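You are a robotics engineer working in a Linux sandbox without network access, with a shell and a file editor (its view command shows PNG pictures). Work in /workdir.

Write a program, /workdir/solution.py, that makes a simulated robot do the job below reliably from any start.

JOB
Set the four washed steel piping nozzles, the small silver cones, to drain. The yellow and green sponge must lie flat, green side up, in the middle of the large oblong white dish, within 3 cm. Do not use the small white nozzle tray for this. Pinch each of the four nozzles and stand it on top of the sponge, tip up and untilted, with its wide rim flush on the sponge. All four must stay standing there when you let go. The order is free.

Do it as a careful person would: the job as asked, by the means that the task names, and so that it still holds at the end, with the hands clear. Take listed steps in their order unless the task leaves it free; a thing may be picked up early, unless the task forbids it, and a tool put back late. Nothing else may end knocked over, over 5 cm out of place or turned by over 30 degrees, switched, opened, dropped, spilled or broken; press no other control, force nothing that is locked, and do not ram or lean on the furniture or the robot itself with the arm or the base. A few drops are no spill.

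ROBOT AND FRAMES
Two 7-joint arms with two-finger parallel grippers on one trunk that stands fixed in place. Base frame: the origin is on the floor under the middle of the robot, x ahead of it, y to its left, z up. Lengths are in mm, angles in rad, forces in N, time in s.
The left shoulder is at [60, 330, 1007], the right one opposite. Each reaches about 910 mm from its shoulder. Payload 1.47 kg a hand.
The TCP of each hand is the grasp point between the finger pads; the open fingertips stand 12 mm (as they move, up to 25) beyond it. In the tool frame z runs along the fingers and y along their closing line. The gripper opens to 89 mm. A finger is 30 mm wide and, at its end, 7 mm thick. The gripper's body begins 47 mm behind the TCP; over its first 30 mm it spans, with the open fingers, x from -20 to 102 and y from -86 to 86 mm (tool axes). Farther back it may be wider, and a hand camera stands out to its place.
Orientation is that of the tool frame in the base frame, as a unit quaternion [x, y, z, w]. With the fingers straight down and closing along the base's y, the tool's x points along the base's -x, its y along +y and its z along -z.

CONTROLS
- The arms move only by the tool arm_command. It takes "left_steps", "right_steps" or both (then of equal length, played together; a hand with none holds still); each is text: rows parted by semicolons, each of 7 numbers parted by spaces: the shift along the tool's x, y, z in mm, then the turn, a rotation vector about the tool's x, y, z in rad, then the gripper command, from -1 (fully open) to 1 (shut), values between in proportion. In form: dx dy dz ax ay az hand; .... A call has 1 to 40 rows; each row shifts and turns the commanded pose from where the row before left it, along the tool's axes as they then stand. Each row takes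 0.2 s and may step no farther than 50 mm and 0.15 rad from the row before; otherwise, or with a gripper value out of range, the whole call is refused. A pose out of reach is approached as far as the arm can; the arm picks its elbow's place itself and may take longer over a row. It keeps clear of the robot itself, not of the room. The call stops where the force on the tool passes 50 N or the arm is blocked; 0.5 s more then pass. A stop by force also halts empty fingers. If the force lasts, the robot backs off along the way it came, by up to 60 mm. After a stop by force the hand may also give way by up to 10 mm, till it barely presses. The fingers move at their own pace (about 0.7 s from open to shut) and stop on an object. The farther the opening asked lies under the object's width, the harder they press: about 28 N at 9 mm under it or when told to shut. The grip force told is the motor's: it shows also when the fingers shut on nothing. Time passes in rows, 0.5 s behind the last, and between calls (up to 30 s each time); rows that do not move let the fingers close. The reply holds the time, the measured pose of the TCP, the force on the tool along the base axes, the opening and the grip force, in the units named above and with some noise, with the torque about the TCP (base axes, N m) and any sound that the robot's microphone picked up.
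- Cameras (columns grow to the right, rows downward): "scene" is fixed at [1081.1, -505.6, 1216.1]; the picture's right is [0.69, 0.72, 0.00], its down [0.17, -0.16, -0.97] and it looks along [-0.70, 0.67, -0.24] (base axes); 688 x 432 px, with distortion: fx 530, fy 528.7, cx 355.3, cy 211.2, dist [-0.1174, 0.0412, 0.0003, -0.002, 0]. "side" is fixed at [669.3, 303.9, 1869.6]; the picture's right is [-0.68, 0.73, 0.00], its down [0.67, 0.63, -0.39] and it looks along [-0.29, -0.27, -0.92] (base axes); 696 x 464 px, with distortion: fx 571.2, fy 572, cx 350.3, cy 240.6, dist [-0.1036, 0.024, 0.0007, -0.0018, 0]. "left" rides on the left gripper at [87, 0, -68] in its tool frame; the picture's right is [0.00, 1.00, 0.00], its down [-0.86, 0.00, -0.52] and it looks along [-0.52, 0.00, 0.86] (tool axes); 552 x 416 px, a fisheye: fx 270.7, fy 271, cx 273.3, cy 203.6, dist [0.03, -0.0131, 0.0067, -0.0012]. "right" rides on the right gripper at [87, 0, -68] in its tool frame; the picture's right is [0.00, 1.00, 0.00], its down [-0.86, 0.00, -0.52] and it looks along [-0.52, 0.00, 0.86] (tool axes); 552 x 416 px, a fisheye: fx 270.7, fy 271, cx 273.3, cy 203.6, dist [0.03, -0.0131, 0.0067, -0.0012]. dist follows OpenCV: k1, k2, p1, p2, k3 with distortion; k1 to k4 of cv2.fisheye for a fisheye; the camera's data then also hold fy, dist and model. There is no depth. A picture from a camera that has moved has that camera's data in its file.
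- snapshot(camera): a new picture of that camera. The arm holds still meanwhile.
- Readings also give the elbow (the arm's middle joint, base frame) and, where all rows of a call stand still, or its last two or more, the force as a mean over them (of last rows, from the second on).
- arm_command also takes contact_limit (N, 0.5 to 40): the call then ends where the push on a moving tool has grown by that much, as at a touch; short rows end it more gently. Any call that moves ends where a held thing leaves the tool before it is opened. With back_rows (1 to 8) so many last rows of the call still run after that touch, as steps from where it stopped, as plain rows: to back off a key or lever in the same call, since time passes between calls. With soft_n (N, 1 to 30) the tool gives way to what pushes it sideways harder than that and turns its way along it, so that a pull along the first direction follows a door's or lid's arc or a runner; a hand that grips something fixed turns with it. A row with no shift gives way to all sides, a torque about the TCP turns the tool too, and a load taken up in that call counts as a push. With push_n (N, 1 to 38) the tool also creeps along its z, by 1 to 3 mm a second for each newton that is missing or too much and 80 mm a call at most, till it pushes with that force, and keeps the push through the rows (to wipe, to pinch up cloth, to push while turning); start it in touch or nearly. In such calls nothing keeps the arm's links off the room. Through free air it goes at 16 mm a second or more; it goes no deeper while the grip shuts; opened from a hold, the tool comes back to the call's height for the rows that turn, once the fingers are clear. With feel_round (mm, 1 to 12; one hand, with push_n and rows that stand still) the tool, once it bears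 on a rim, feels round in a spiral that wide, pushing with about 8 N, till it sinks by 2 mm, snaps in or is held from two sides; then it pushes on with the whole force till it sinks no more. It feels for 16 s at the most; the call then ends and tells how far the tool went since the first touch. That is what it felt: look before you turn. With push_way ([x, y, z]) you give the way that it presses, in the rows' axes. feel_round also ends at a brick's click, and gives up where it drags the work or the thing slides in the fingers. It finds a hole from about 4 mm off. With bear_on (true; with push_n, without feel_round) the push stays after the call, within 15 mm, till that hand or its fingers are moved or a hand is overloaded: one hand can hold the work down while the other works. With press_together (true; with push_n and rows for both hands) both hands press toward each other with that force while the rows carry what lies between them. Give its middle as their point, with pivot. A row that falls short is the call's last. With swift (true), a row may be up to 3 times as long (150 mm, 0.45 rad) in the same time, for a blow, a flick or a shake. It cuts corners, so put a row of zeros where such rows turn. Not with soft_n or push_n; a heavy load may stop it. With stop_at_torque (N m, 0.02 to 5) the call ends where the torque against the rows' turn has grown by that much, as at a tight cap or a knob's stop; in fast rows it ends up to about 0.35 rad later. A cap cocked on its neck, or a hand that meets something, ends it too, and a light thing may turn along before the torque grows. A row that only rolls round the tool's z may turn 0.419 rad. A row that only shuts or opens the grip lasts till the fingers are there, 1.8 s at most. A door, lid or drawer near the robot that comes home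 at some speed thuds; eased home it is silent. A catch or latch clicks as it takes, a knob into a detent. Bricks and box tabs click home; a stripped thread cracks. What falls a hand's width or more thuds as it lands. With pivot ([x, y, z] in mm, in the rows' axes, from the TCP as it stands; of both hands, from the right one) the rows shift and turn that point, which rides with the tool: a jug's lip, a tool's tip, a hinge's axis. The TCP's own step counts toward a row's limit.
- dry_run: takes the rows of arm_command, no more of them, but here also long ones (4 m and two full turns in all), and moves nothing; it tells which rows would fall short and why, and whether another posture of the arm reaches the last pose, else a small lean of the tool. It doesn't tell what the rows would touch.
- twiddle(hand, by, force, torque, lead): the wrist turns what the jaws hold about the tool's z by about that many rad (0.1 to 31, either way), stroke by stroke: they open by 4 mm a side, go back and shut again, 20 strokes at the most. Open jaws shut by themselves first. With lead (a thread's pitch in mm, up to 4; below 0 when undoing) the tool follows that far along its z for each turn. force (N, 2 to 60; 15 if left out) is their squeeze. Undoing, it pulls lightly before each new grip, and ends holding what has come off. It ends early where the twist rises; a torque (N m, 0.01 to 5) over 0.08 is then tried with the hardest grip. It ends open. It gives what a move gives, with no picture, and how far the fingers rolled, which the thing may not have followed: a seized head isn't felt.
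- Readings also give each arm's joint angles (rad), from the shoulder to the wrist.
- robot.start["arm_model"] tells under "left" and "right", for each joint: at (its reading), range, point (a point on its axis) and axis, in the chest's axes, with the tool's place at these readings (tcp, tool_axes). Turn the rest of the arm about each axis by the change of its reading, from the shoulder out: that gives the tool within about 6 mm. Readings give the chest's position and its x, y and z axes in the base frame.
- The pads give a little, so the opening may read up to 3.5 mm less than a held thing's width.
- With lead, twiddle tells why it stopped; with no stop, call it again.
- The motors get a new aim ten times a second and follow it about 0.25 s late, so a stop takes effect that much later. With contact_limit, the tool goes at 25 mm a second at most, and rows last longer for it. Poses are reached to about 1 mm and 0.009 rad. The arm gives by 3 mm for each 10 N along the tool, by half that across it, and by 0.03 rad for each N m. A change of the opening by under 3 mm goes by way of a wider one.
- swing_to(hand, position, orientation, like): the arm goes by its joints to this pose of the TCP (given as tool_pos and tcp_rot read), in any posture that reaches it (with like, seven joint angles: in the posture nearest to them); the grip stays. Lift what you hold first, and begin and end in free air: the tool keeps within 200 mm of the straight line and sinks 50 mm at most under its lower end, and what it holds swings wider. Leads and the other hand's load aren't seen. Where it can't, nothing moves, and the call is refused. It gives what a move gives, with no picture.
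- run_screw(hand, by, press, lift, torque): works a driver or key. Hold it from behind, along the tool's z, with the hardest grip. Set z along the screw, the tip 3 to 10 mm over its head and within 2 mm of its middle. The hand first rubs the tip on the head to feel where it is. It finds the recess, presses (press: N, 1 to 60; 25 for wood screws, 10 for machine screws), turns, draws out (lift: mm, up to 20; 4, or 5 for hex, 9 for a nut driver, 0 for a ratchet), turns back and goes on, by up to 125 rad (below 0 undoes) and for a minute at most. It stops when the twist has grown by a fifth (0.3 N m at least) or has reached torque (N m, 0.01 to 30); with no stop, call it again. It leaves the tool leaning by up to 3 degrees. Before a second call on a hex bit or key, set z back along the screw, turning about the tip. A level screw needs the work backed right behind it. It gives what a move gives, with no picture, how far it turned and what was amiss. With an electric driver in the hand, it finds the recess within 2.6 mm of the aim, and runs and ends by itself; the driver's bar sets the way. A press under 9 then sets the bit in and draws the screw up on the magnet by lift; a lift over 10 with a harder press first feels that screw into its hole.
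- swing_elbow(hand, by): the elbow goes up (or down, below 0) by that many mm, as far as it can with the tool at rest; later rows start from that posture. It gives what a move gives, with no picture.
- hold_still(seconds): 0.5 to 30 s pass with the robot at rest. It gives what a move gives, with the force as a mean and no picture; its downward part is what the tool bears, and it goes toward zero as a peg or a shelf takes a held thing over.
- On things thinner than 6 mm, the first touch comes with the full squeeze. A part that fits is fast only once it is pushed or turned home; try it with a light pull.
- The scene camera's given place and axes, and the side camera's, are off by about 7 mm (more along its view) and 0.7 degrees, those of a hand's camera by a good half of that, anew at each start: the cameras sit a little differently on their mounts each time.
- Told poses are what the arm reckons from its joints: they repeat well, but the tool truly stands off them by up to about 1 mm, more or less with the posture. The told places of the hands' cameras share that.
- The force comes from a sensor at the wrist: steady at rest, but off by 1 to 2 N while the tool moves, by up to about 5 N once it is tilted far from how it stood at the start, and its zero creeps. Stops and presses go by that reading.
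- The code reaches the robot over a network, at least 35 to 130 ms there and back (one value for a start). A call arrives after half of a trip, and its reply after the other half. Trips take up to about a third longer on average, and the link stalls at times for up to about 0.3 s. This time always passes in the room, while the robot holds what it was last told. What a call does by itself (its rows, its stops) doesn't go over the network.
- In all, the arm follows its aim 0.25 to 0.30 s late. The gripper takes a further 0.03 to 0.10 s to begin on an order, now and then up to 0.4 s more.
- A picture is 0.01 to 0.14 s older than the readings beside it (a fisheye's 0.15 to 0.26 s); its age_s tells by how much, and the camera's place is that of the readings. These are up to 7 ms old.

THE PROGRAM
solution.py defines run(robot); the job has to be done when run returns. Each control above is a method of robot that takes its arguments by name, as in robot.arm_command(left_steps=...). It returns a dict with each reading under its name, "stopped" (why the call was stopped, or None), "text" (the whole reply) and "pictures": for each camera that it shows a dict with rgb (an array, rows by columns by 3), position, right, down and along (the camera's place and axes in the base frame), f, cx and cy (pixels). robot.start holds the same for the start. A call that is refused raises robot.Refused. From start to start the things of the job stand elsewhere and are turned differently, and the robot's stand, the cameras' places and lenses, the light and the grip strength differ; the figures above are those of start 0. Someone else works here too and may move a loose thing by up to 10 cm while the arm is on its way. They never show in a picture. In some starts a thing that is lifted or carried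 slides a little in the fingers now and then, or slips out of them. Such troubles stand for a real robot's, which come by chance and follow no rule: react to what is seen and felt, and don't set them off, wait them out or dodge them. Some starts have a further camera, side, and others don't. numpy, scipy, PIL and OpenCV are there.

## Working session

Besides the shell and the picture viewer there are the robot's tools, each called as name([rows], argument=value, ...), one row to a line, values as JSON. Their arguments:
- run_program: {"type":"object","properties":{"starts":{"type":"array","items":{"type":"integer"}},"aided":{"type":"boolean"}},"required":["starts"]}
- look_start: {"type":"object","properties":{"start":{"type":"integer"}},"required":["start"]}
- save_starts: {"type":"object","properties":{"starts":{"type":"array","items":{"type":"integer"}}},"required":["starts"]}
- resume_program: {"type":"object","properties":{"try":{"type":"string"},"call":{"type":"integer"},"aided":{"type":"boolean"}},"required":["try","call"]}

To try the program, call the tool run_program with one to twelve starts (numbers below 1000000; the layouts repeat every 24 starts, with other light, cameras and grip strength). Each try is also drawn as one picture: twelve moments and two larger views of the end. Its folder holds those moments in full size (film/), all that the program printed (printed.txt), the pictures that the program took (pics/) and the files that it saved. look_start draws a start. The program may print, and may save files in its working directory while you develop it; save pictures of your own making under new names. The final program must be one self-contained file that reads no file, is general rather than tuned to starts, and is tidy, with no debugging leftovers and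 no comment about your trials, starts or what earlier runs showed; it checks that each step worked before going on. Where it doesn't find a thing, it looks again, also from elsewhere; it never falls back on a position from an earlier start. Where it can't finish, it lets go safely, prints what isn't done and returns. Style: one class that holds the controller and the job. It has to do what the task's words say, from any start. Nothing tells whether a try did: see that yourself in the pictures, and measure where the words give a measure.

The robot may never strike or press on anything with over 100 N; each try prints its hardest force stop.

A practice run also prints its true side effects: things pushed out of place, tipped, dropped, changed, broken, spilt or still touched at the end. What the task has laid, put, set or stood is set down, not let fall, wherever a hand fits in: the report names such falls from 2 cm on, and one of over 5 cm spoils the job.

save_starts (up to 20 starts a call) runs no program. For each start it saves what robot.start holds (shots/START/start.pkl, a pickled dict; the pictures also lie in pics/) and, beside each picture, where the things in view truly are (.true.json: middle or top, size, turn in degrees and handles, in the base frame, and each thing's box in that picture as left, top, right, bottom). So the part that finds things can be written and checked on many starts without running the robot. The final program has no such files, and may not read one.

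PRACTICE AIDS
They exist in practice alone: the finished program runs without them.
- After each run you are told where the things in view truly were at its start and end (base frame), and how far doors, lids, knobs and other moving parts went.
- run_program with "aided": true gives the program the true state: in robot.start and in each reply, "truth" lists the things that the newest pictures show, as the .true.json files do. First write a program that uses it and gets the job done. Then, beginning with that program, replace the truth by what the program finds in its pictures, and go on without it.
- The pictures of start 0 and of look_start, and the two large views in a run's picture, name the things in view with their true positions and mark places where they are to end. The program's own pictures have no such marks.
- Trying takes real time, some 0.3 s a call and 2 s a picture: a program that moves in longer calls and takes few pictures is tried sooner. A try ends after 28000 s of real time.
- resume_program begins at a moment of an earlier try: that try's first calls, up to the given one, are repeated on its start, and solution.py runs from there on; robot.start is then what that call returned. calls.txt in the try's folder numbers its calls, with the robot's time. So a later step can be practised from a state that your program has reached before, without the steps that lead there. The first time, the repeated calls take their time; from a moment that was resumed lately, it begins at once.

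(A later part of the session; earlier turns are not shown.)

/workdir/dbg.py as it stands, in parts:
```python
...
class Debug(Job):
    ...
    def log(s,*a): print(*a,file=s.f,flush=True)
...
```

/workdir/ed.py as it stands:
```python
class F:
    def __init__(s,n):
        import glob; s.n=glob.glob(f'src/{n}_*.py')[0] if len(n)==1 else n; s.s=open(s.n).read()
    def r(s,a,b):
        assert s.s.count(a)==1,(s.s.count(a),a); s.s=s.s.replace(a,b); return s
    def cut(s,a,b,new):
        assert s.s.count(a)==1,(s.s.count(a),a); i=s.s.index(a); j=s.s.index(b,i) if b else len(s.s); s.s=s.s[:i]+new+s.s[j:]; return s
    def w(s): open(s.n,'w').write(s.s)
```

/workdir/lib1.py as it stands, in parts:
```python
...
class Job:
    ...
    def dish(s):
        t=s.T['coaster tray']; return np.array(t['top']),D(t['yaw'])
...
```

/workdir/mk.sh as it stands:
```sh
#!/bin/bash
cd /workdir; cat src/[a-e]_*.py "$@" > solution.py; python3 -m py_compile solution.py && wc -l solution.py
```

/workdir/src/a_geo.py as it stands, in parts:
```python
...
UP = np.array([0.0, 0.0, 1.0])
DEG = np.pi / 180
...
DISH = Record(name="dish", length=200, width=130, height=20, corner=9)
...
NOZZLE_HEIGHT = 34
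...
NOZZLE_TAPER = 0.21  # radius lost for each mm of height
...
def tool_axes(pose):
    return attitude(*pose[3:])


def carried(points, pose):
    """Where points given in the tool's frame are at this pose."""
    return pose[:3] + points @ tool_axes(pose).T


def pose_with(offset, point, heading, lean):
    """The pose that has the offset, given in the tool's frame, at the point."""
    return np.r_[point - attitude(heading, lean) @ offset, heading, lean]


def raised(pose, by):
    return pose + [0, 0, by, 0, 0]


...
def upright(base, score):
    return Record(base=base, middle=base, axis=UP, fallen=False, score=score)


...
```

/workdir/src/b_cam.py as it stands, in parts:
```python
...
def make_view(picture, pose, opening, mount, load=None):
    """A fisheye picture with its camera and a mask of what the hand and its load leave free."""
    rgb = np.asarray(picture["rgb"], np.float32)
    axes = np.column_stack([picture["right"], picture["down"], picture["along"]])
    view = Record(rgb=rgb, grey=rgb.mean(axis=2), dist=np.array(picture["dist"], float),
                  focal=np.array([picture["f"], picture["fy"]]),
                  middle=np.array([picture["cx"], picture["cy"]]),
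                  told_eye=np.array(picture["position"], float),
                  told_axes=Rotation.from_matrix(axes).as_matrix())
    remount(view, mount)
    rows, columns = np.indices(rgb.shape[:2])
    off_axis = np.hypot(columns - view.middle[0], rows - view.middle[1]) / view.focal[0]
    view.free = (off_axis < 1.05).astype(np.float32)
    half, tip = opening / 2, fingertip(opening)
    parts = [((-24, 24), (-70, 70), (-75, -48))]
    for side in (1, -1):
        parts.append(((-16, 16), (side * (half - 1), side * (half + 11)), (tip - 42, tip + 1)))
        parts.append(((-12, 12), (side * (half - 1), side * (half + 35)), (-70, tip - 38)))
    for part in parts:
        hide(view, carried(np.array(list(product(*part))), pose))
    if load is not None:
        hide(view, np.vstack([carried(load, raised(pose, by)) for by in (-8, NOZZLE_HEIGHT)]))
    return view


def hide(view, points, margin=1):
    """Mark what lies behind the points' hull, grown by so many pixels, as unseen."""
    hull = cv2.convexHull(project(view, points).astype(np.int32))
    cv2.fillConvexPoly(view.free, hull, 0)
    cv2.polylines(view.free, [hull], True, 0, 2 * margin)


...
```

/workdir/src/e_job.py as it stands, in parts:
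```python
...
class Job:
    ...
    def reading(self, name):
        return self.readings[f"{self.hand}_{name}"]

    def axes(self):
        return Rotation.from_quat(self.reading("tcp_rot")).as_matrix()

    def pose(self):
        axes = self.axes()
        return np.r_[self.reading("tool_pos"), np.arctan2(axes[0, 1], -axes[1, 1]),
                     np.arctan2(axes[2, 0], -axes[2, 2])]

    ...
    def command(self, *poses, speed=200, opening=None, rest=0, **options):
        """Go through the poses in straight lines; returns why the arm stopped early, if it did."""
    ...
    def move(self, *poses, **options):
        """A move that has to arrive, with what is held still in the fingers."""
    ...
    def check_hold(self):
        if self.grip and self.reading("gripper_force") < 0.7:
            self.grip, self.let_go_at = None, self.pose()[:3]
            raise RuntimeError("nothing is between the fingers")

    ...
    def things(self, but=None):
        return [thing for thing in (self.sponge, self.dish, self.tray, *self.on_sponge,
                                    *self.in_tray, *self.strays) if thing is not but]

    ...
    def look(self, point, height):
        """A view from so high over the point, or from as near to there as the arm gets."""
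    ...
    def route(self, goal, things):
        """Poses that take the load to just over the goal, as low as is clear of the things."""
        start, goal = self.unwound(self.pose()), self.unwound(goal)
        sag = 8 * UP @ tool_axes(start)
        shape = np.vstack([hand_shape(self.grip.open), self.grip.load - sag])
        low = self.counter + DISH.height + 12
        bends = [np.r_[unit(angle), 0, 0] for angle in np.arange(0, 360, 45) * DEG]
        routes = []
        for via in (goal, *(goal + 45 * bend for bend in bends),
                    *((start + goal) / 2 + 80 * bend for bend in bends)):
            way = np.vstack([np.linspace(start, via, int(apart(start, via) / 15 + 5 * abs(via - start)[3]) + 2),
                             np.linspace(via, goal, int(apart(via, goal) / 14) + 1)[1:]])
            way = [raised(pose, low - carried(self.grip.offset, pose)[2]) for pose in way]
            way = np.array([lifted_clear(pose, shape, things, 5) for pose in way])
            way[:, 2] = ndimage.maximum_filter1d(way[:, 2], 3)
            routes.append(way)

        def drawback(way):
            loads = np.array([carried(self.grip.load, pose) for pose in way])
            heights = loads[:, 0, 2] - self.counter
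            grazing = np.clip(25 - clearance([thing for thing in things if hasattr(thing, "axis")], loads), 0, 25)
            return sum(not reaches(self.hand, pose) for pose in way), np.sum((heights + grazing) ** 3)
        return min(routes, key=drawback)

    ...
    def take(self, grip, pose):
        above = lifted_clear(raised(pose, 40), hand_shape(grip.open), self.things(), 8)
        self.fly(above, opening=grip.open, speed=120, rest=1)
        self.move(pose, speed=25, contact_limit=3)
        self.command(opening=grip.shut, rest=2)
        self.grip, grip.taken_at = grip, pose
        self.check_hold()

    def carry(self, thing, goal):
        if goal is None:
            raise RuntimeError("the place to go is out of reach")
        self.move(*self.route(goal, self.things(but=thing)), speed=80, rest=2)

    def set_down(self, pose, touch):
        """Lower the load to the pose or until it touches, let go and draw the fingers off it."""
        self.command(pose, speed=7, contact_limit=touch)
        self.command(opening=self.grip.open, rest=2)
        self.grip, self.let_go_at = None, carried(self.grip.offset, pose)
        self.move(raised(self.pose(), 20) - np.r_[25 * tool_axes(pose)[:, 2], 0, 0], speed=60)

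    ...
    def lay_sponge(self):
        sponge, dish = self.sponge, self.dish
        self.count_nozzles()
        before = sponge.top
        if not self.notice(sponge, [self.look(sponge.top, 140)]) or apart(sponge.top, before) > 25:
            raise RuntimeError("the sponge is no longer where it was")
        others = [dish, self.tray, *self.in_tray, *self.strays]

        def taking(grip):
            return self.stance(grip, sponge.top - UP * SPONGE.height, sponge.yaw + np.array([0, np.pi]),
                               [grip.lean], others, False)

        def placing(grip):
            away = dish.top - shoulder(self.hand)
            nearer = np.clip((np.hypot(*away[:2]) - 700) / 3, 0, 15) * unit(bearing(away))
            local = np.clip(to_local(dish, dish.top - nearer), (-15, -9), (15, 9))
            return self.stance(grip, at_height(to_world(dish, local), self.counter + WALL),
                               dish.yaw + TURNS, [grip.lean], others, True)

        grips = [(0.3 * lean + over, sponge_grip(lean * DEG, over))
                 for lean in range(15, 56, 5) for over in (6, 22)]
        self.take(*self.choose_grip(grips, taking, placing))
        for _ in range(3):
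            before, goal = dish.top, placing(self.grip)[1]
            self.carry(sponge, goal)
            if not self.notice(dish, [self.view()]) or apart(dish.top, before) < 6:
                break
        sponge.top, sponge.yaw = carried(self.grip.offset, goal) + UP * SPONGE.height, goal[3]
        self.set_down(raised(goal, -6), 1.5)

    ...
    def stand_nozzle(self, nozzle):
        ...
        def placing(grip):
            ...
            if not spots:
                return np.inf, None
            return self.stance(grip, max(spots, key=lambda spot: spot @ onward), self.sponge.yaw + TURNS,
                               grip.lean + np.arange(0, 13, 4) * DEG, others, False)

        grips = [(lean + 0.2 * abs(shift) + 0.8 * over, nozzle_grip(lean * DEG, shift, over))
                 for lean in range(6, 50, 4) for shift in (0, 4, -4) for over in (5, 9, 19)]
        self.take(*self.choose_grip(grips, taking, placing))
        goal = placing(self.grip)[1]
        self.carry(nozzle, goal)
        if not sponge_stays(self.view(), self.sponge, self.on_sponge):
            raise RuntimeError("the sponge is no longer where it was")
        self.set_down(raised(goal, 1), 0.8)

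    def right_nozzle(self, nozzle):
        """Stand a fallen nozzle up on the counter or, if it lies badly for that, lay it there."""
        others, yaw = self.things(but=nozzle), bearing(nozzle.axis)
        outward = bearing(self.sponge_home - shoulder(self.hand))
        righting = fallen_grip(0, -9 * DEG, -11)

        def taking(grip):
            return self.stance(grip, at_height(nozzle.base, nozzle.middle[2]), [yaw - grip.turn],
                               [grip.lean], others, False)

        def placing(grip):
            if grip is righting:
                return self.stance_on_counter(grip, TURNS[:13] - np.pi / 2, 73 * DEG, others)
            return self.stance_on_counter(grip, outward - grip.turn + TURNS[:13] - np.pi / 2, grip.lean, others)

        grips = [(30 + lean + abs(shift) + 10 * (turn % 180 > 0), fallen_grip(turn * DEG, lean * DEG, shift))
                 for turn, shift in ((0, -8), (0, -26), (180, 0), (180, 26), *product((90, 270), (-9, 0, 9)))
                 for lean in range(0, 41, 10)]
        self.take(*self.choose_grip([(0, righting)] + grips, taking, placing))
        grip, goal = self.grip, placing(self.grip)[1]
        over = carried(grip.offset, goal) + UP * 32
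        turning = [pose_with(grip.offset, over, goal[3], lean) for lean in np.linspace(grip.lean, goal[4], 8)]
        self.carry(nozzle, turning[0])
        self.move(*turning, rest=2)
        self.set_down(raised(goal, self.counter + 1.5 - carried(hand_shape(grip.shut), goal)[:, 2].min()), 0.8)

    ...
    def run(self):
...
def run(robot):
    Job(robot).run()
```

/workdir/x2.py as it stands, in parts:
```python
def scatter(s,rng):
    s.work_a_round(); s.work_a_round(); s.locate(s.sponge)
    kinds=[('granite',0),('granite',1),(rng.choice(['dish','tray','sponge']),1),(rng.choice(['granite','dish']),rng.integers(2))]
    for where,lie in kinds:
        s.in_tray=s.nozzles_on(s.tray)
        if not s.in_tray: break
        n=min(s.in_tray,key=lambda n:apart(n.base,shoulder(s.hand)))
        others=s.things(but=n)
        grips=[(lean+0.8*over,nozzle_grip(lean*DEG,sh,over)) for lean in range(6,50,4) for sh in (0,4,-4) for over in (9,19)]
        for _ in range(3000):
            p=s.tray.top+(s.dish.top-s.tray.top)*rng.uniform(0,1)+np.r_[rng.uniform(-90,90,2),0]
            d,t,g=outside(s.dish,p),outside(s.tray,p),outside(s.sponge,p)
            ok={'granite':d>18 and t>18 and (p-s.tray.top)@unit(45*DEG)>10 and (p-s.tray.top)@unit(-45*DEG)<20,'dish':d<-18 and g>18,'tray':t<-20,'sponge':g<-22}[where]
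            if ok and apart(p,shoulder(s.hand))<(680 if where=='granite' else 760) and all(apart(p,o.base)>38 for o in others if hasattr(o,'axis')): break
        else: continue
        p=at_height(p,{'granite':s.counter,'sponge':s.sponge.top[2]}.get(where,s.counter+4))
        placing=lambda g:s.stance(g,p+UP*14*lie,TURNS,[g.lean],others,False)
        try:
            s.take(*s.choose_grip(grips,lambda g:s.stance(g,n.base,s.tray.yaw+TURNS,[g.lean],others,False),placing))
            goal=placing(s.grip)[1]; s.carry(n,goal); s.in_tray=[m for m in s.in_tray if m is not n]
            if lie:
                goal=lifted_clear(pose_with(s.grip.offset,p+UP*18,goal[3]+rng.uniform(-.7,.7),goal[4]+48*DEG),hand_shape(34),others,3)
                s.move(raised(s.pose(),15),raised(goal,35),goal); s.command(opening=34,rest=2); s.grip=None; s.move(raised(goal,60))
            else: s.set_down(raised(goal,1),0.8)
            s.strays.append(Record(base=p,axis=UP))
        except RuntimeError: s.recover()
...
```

View /tmp/m.png

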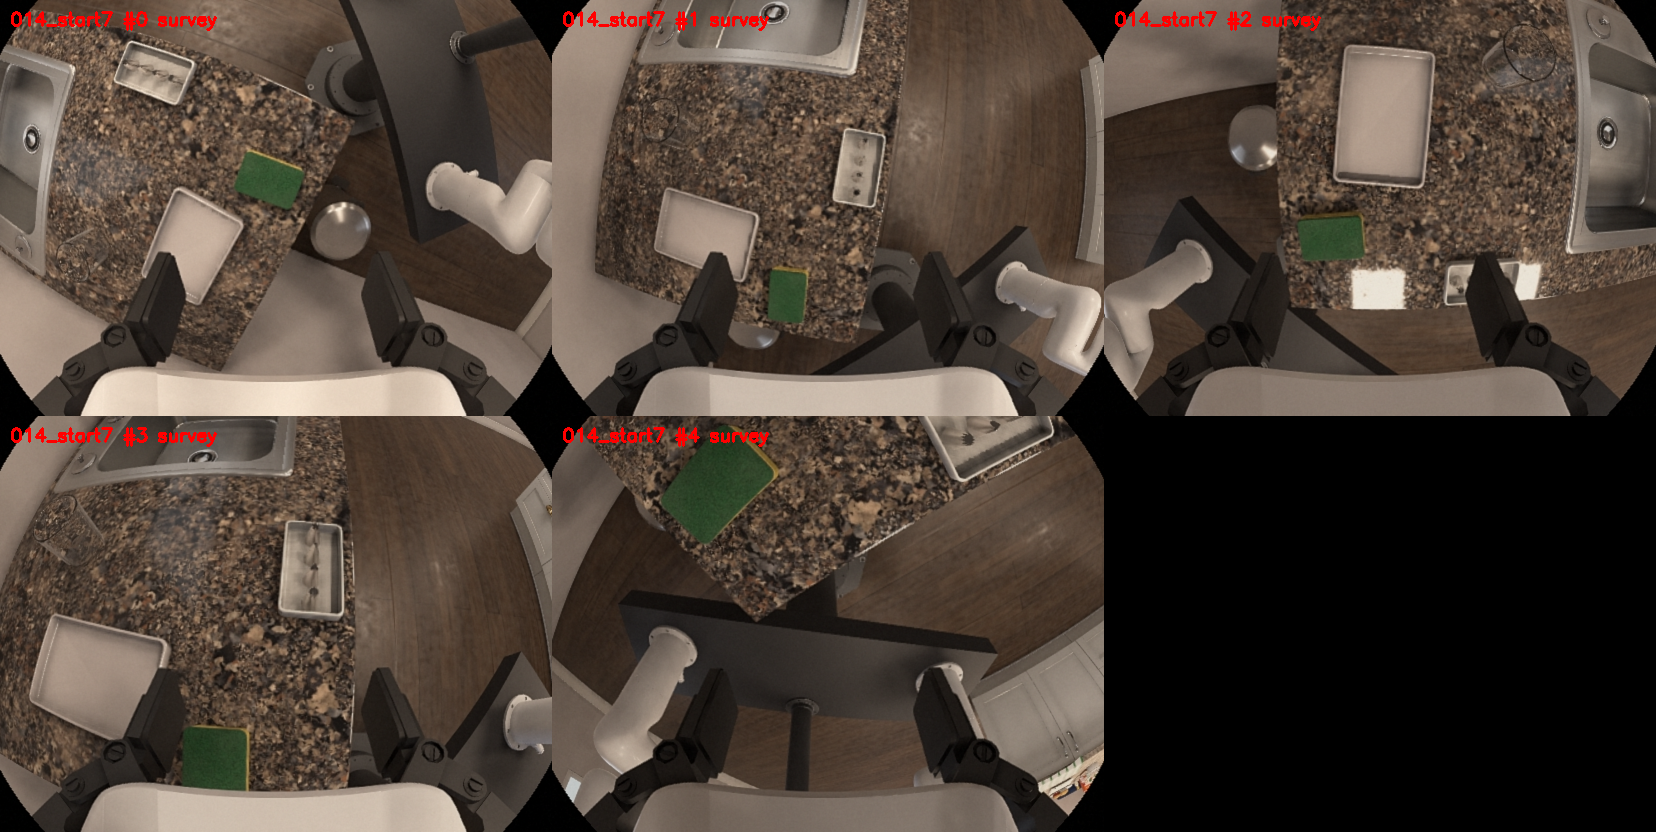

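```bash
cd /workdir && python3 - <<'E'
from ed import F
b=F('b')
b.r("        hide(view, carried(np.array(list(product(*part))), pose))","        hide(view, carried(np.array(list(product(*part))), pose), 1 if load is None else 8)")
b.r("for by in (-8, NOZZLE_HEIGHT)]))","for by in (-8, NOZZLE_HEIGHT)]), 6)").w()
e=F('e')
e.r("sag = 8 * UP @ tool_axes(start)","sag = 10 * UP @ tool_axes(start)")
e.r("low = self.counter + DISH.height + 12","low = self.counter + DISH.height + 16")
e.cut("    def carry(self","    def set_down",'''    def allow_for_slide(self):
        """A cone that slides down lets the fingers close, which tells how far it has gone."""
        grip, closed = self.grip, self.grip.width - self.reading("opening")
        if closed > 1:
            slide = closed / (2 * NOZZLE_TAPER) * UP @ self.axes()
            grip.offset, grip.load, grip.width = grip.offset - slide, grip.load - slide, grip.width - closed

    def carry(self, thing, placing):
        """Take the load to just over its place; returns the pose for setting it down there."""
        for _ in range(4):
            goal = placing(self.grip)[1]
            if goal is None:
                break
            level = pose_with(self.grip.offset, carried(self.grip.offset, goal), goal[3],
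                              min(goal[4], self.grip.lean + 12 * DEG))
            way = self.route(level, self.things(but=thing))
            stopped = self.command(*way, speed=80, rest=2)
            self.check_hold()
            self.allow_for_slide()
            if not stopped and np.linalg.norm((self.pose() - way[-1])[:3]) < 5:
                return goal
        raise RuntimeError("the load cannot be brought to its place")

''')
e.r("        self.grip, grip.taken_at = grip, pose\n","        self.grip, grip.taken_at, grip.width = grip, pose, self.reading(\"opening\")\n")
e.r('''            before, goal = dish.top, placing(self.grip)[1]
            self.carry(sponge, goal)
''','''            before, goal = dish.top, self.carry(sponge, placing)
''')
e.r('''        goal = placing(self.grip)[1]
        self.carry(nozzle, goal)
''','''        goal = self.carry(nozzle, placing)
''')
e.cut("        grip, goal = self.grip, placing(self.grip)[1]","        self.set_down(raised(goal, self.counter + 1.5",'''        grip, goal = self.grip, self.carry(nozzle, placing)
        over = carried(grip.offset, self.pose())
        self.move(*(pose_with(grip.offset, over, goal[3], lean)
                    for lean in np.linspace(self.pose()[4], goal[4], 8)[1:]), rest=2)
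''')
e.w()
x=F('x2.py')
x.r("goal=placing(s.grip)[1]; s.carry(n,goal);","goal=s.carry(n,placing);").r("s.strays.append(Record(base=p,axis=UP))","s.strays.append(upright(p,0))").w()
E
cat > x3.py <<'E'
ROUNDS=16
def main(s):
    rng=np.random.default_rng(int(abs(s.readings['left_tool_pos'][0])*10))
    scatter(s,rng); s.look((s.tray.top+s.dish.top)/2,300); s.log('SCATTERED',[(n[:2],t['centre'],t['tilt']) for n,t in s.T.items() if n.endswith('nozzle')])
    s.strays=[]; s.run()
Debug.main=main
E
grep -n "kinds=" x2.py
```

```text
3:    kinds=[('granite',0),('granite',1),(rng.choice(['dish','tray','sponge']),1),(rng.choice(['granite','dish']),rng.integers(2))]
```

```bash
cd /workdir && sed -i "3s/.*/    kinds=[('granite',1),(rng.choice(['dish','tray','sponge']),1),(rng.choice(['granite','dish']),0)]/" x2.py && ./mk.sh dbg.py x2.py x3.py
```

```text
1187 solution.py
```

run_program(starts=[7,12,5,9], aided=true)

```text
start 7: the program ran to its end; ended at 1926 s after 1373 calls; force stops 0; side effects: nozzle leaf tipped; nozzle fluted tipped; picture: runs/019_start7/film.png
truly, at the start (base frame, mm): sponge middle [464.0, 130.0, 926.0]; coaster tray top [644.0, 200.0, 914.0], turned 40.0 degrees; star nozzle middle [608.0, -134.0, 931.0], turned 135.0 degrees; round nozzle middle [587.0, -113.0, 931.0], turned 135.0 degrees; leaf nozzle middle [566.0, -92.0, 931.0], turned 135.0 degrees; fluted nozzle middle [544.0, -71.0, 931.0], turned 135.0 degrees; nozzle tray middle [576.0, -103.0, 920.0], turned 135.0 degrees; white dish middle [644.0, 200.0, 920.0], turned 40.0 degrees
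truly, at the end (base frame, mm): sponge middle [643.0, 199.0, 930.0]; coaster tray top [644.0, 200.0, 914.0], turned 40.0 degrees; star nozzle middle [637.0, 213.0, 963.0], turned 175.0 degrees; round nozzle middle [672.0, 200.0, 963.0], turned -92.0 degrees; leaf nozzle middle [611.0, 29.0, 917.0], turned 138.0 degrees; fluted nozzle middle [524.0, 40.0, 918.0], turned -120.0 degrees
truly, parts that move: top kitchen unit drawer slides from 0 (shut) to 475 (open) mm: 0 at the start, 0 to 0 on the way, 0 at the end; second kitchen unit drawer slides from 0 (shut) to 475 (open) mm: 0 at the start, 0 to 0 on the way, 0 at the end; third kitchen unit drawer slides from 0 (shut) to 475 (open) mm: 0 at the start, 0 to 0 on the way, 0 at the end
Looking again, as the left hand did not arrive: stopped in row 9 (left hand): the force on the tool changed by as much as was asked; the commanded pose now lies on the row's line, as far along as the tool got.
Looking again, as the left hand did not arrive: stopped in row 8 (left hand): the force on the tool changed by as much as was asked; the commanded pose now lies on the row's line, as far along as the tool got.
Looking again, as the left hand did not arrive: stopped in row 8 (left hand): the force on the tool changed by as much as was asked; the commanded pose now lies on the row's line, as far along as the tool got.
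Looking again, as the left hand did not arrive: stopped in row 8 (left hand): the force on the tool changed by as much as was asked; the commanded pose now lies on the row's line, as far along as the tool got.
Looking again, as the left hand did not arrive: stopped in row 8 (left hand): the force on the tool changed by as much as was asked; the commanded pose now lies on the row's line, as far along as the tool got.
Not done: 2 of the nozzles do not stand on the sponge.

start 12: the program ran to its end; ended at 1052 s after 603 calls; force stops 0; side effects: nozzle leaf tipped; picture: runs/019_start12/film.png
truly, at the start (base frame, mm): sponge middle [371.0, 179.0, 926.0]; coaster tray top [557.0, 247.0, 914.0], turned 145.0 degrees; star nozzle middle [556.0, -115.0, 931.0], turned 135.0 degrees; round nozzle middle [535.0, -94.0, 931.0], turned 135.0 degrees; leaf nozzle middle [514.0, -73.0, 931.0], turned 135.0 degrees; fluted nozzle middle [493.0, -52.0, 931.0], turned 135.0 degrees; nozzle tray middle [525.0, -83.0, 920.0], turned 135.0 degrees; white dish middle [557.0, 247.0, 920.0], turned 145.0 degrees
truly, at the end (base frame, mm): sponge middle [558.0, 247.0, 930.0]; coaster tray top [557.0, 247.0, 914.0], turned 145.0 degrees; star nozzle middle [556.0, -115.0, 931.0], turned 135.0 degrees; round nozzle middle [554.0, 258.0, 963.0], turned 174.0 degrees; leaf nozzle middle [496.0, -50.0, 921.0], turned 15.0 degrees; fluted nozzle middle [587.0, 258.0, 963.0], turned 69.0 degrees
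truly, parts that move: top kitchen unit drawer slides from 0 (shut) to 475 (open) mm: 0 at the start, 0 to 0 on the way, 0 at the end; second kitchen unit drawer slides from 0 (shut) to 475 (open) mm: 0 at the start, 0 to 0 on the way, 0 at the end
Not done: 3 of the nozzles do not stand on the sponge.

start 5: the program ran to its end; ended at 1040 s after 644 calls; force stops 0; side effects: nozzle fluted tipped; picture: runs/019_start5/film.png
truly, at the start (base frame, mm): sponge middle [327.0, 33.0, 926.0]; coaster tray top [649.0, 239.0, 914.0], turned 15.0 degrees; star nozzle middle [624.0, -118.0, 931.0], turned 135.0 degrees; round nozzle middle [603.0, -97.0, 931.0], turned 135.0 degrees; leaf nozzle middle [582.0, -76.0, 931.0], turned 135.0 degrees; fluted nozzle middle [561.0, -54.0, 931.0], turned 135.0 degrees; nozzle tray middle [593.0, -86.0, 920.0], turned 135.0 degrees; white dish middle [649.0, 239.0, 920.0], turned 15.0 degrees
truly, at the end (base frame, mm): sponge middle [647.0, 238.0, 930.0]; coaster tray top [649.0, 239.0, 914.0], turned 15.0 degrees; star nozzle middle [624.0, -119.0, 931.0], turned 135.0 degrees; round nozzle middle [603.0, -97.0, 931.0], turned 135.0 degrees; leaf nozzle middle [675.0, 244.0, 963.0], turned 59.0 degrees; fluted nozzle middle [517.0, 35.0, 918.0], turned -38.0 degrees
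truly, parts that move: top kitchen unit drawer slides from 0 (shut) to 475 (open) mm: 0 at the start, 0 to 0 on the way, 0 at the end; second kitchen unit drawer slides from 0 (shut) to 475 (open) mm: 0 at the start, 0 to 0 on the way, 0 at the end; third kitchen unit drawer slides from 0 (shut) to 475 (open) mm: 0 at the start, 0 to 0 on the way, 0 at the end
Not done: 3 of the nozzles do not stand on the sponge.

start 9: the program ran to its end; ended at 1013 s after 617 calls; force stops 0; side effects: nozzle leaf tipped; nozzle fluted tipped; picture: runs/019_start9/film.png
truly, at the start (base frame, mm): sponge middle [317.0, 5.0, 926.0]; coaster tray top [498.0, 119.0, 914.0], turned -35.0 degrees; star nozzle middle [524.0, -219.0, 931.0], turned 135.0 degrees; round nozzle middle [503.0, -197.0, 931.0], turned 135.0 degrees; leaf nozzle middle [482.0, -176.0, 931.0], turned 135.0 degrees; fluted nozzle middle [460.0, -155.0, 931.0], turned 135.0 degrees; white dish middle [498.0, 119.0, 920.0], turned -35.0 degrees; nozzle tray middle [492.0, -187.0, 920.0], turned 135.0 degrees; top kitchen unit drawer middle [577.0, 26.0, 788.0], slid to 0.0 (shut 0.0, open 475.0); tumbler middle [752.0, 45.0, 956.0], turned 135.0 degrees
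truly, at the end (base frame, mm): sponge middle [499.0, 120.0, 930.0]; coaster tray top [498.0, 119.0, 914.0], turned -35.0 degrees; star nozzle middle [524.0, -218.0, 931.0], turned 135.0 degrees; round nozzle middle [503.0, -197.0, 931.0], turned 135.0 degrees; leaf nozzle middle [464.0, -150.0, 929.0], turned 107.0 degrees; fluted nozzle middle [427.0, -48.0, 918.0], turned -26.0 degrees
truly, parts that move: top kitchen unit drawer slides from 0 (shut) to 475 (open) mm: 0 at the start, 0 to 0 on the way, 0 at the end; second kitchen unit drawer slides from 0 (shut) to 475 (open) mm: 0 at the start, 0 to 0 on the way, 0 at the end
Not done: 4 of the nozzles do not stand on the sponge.
```

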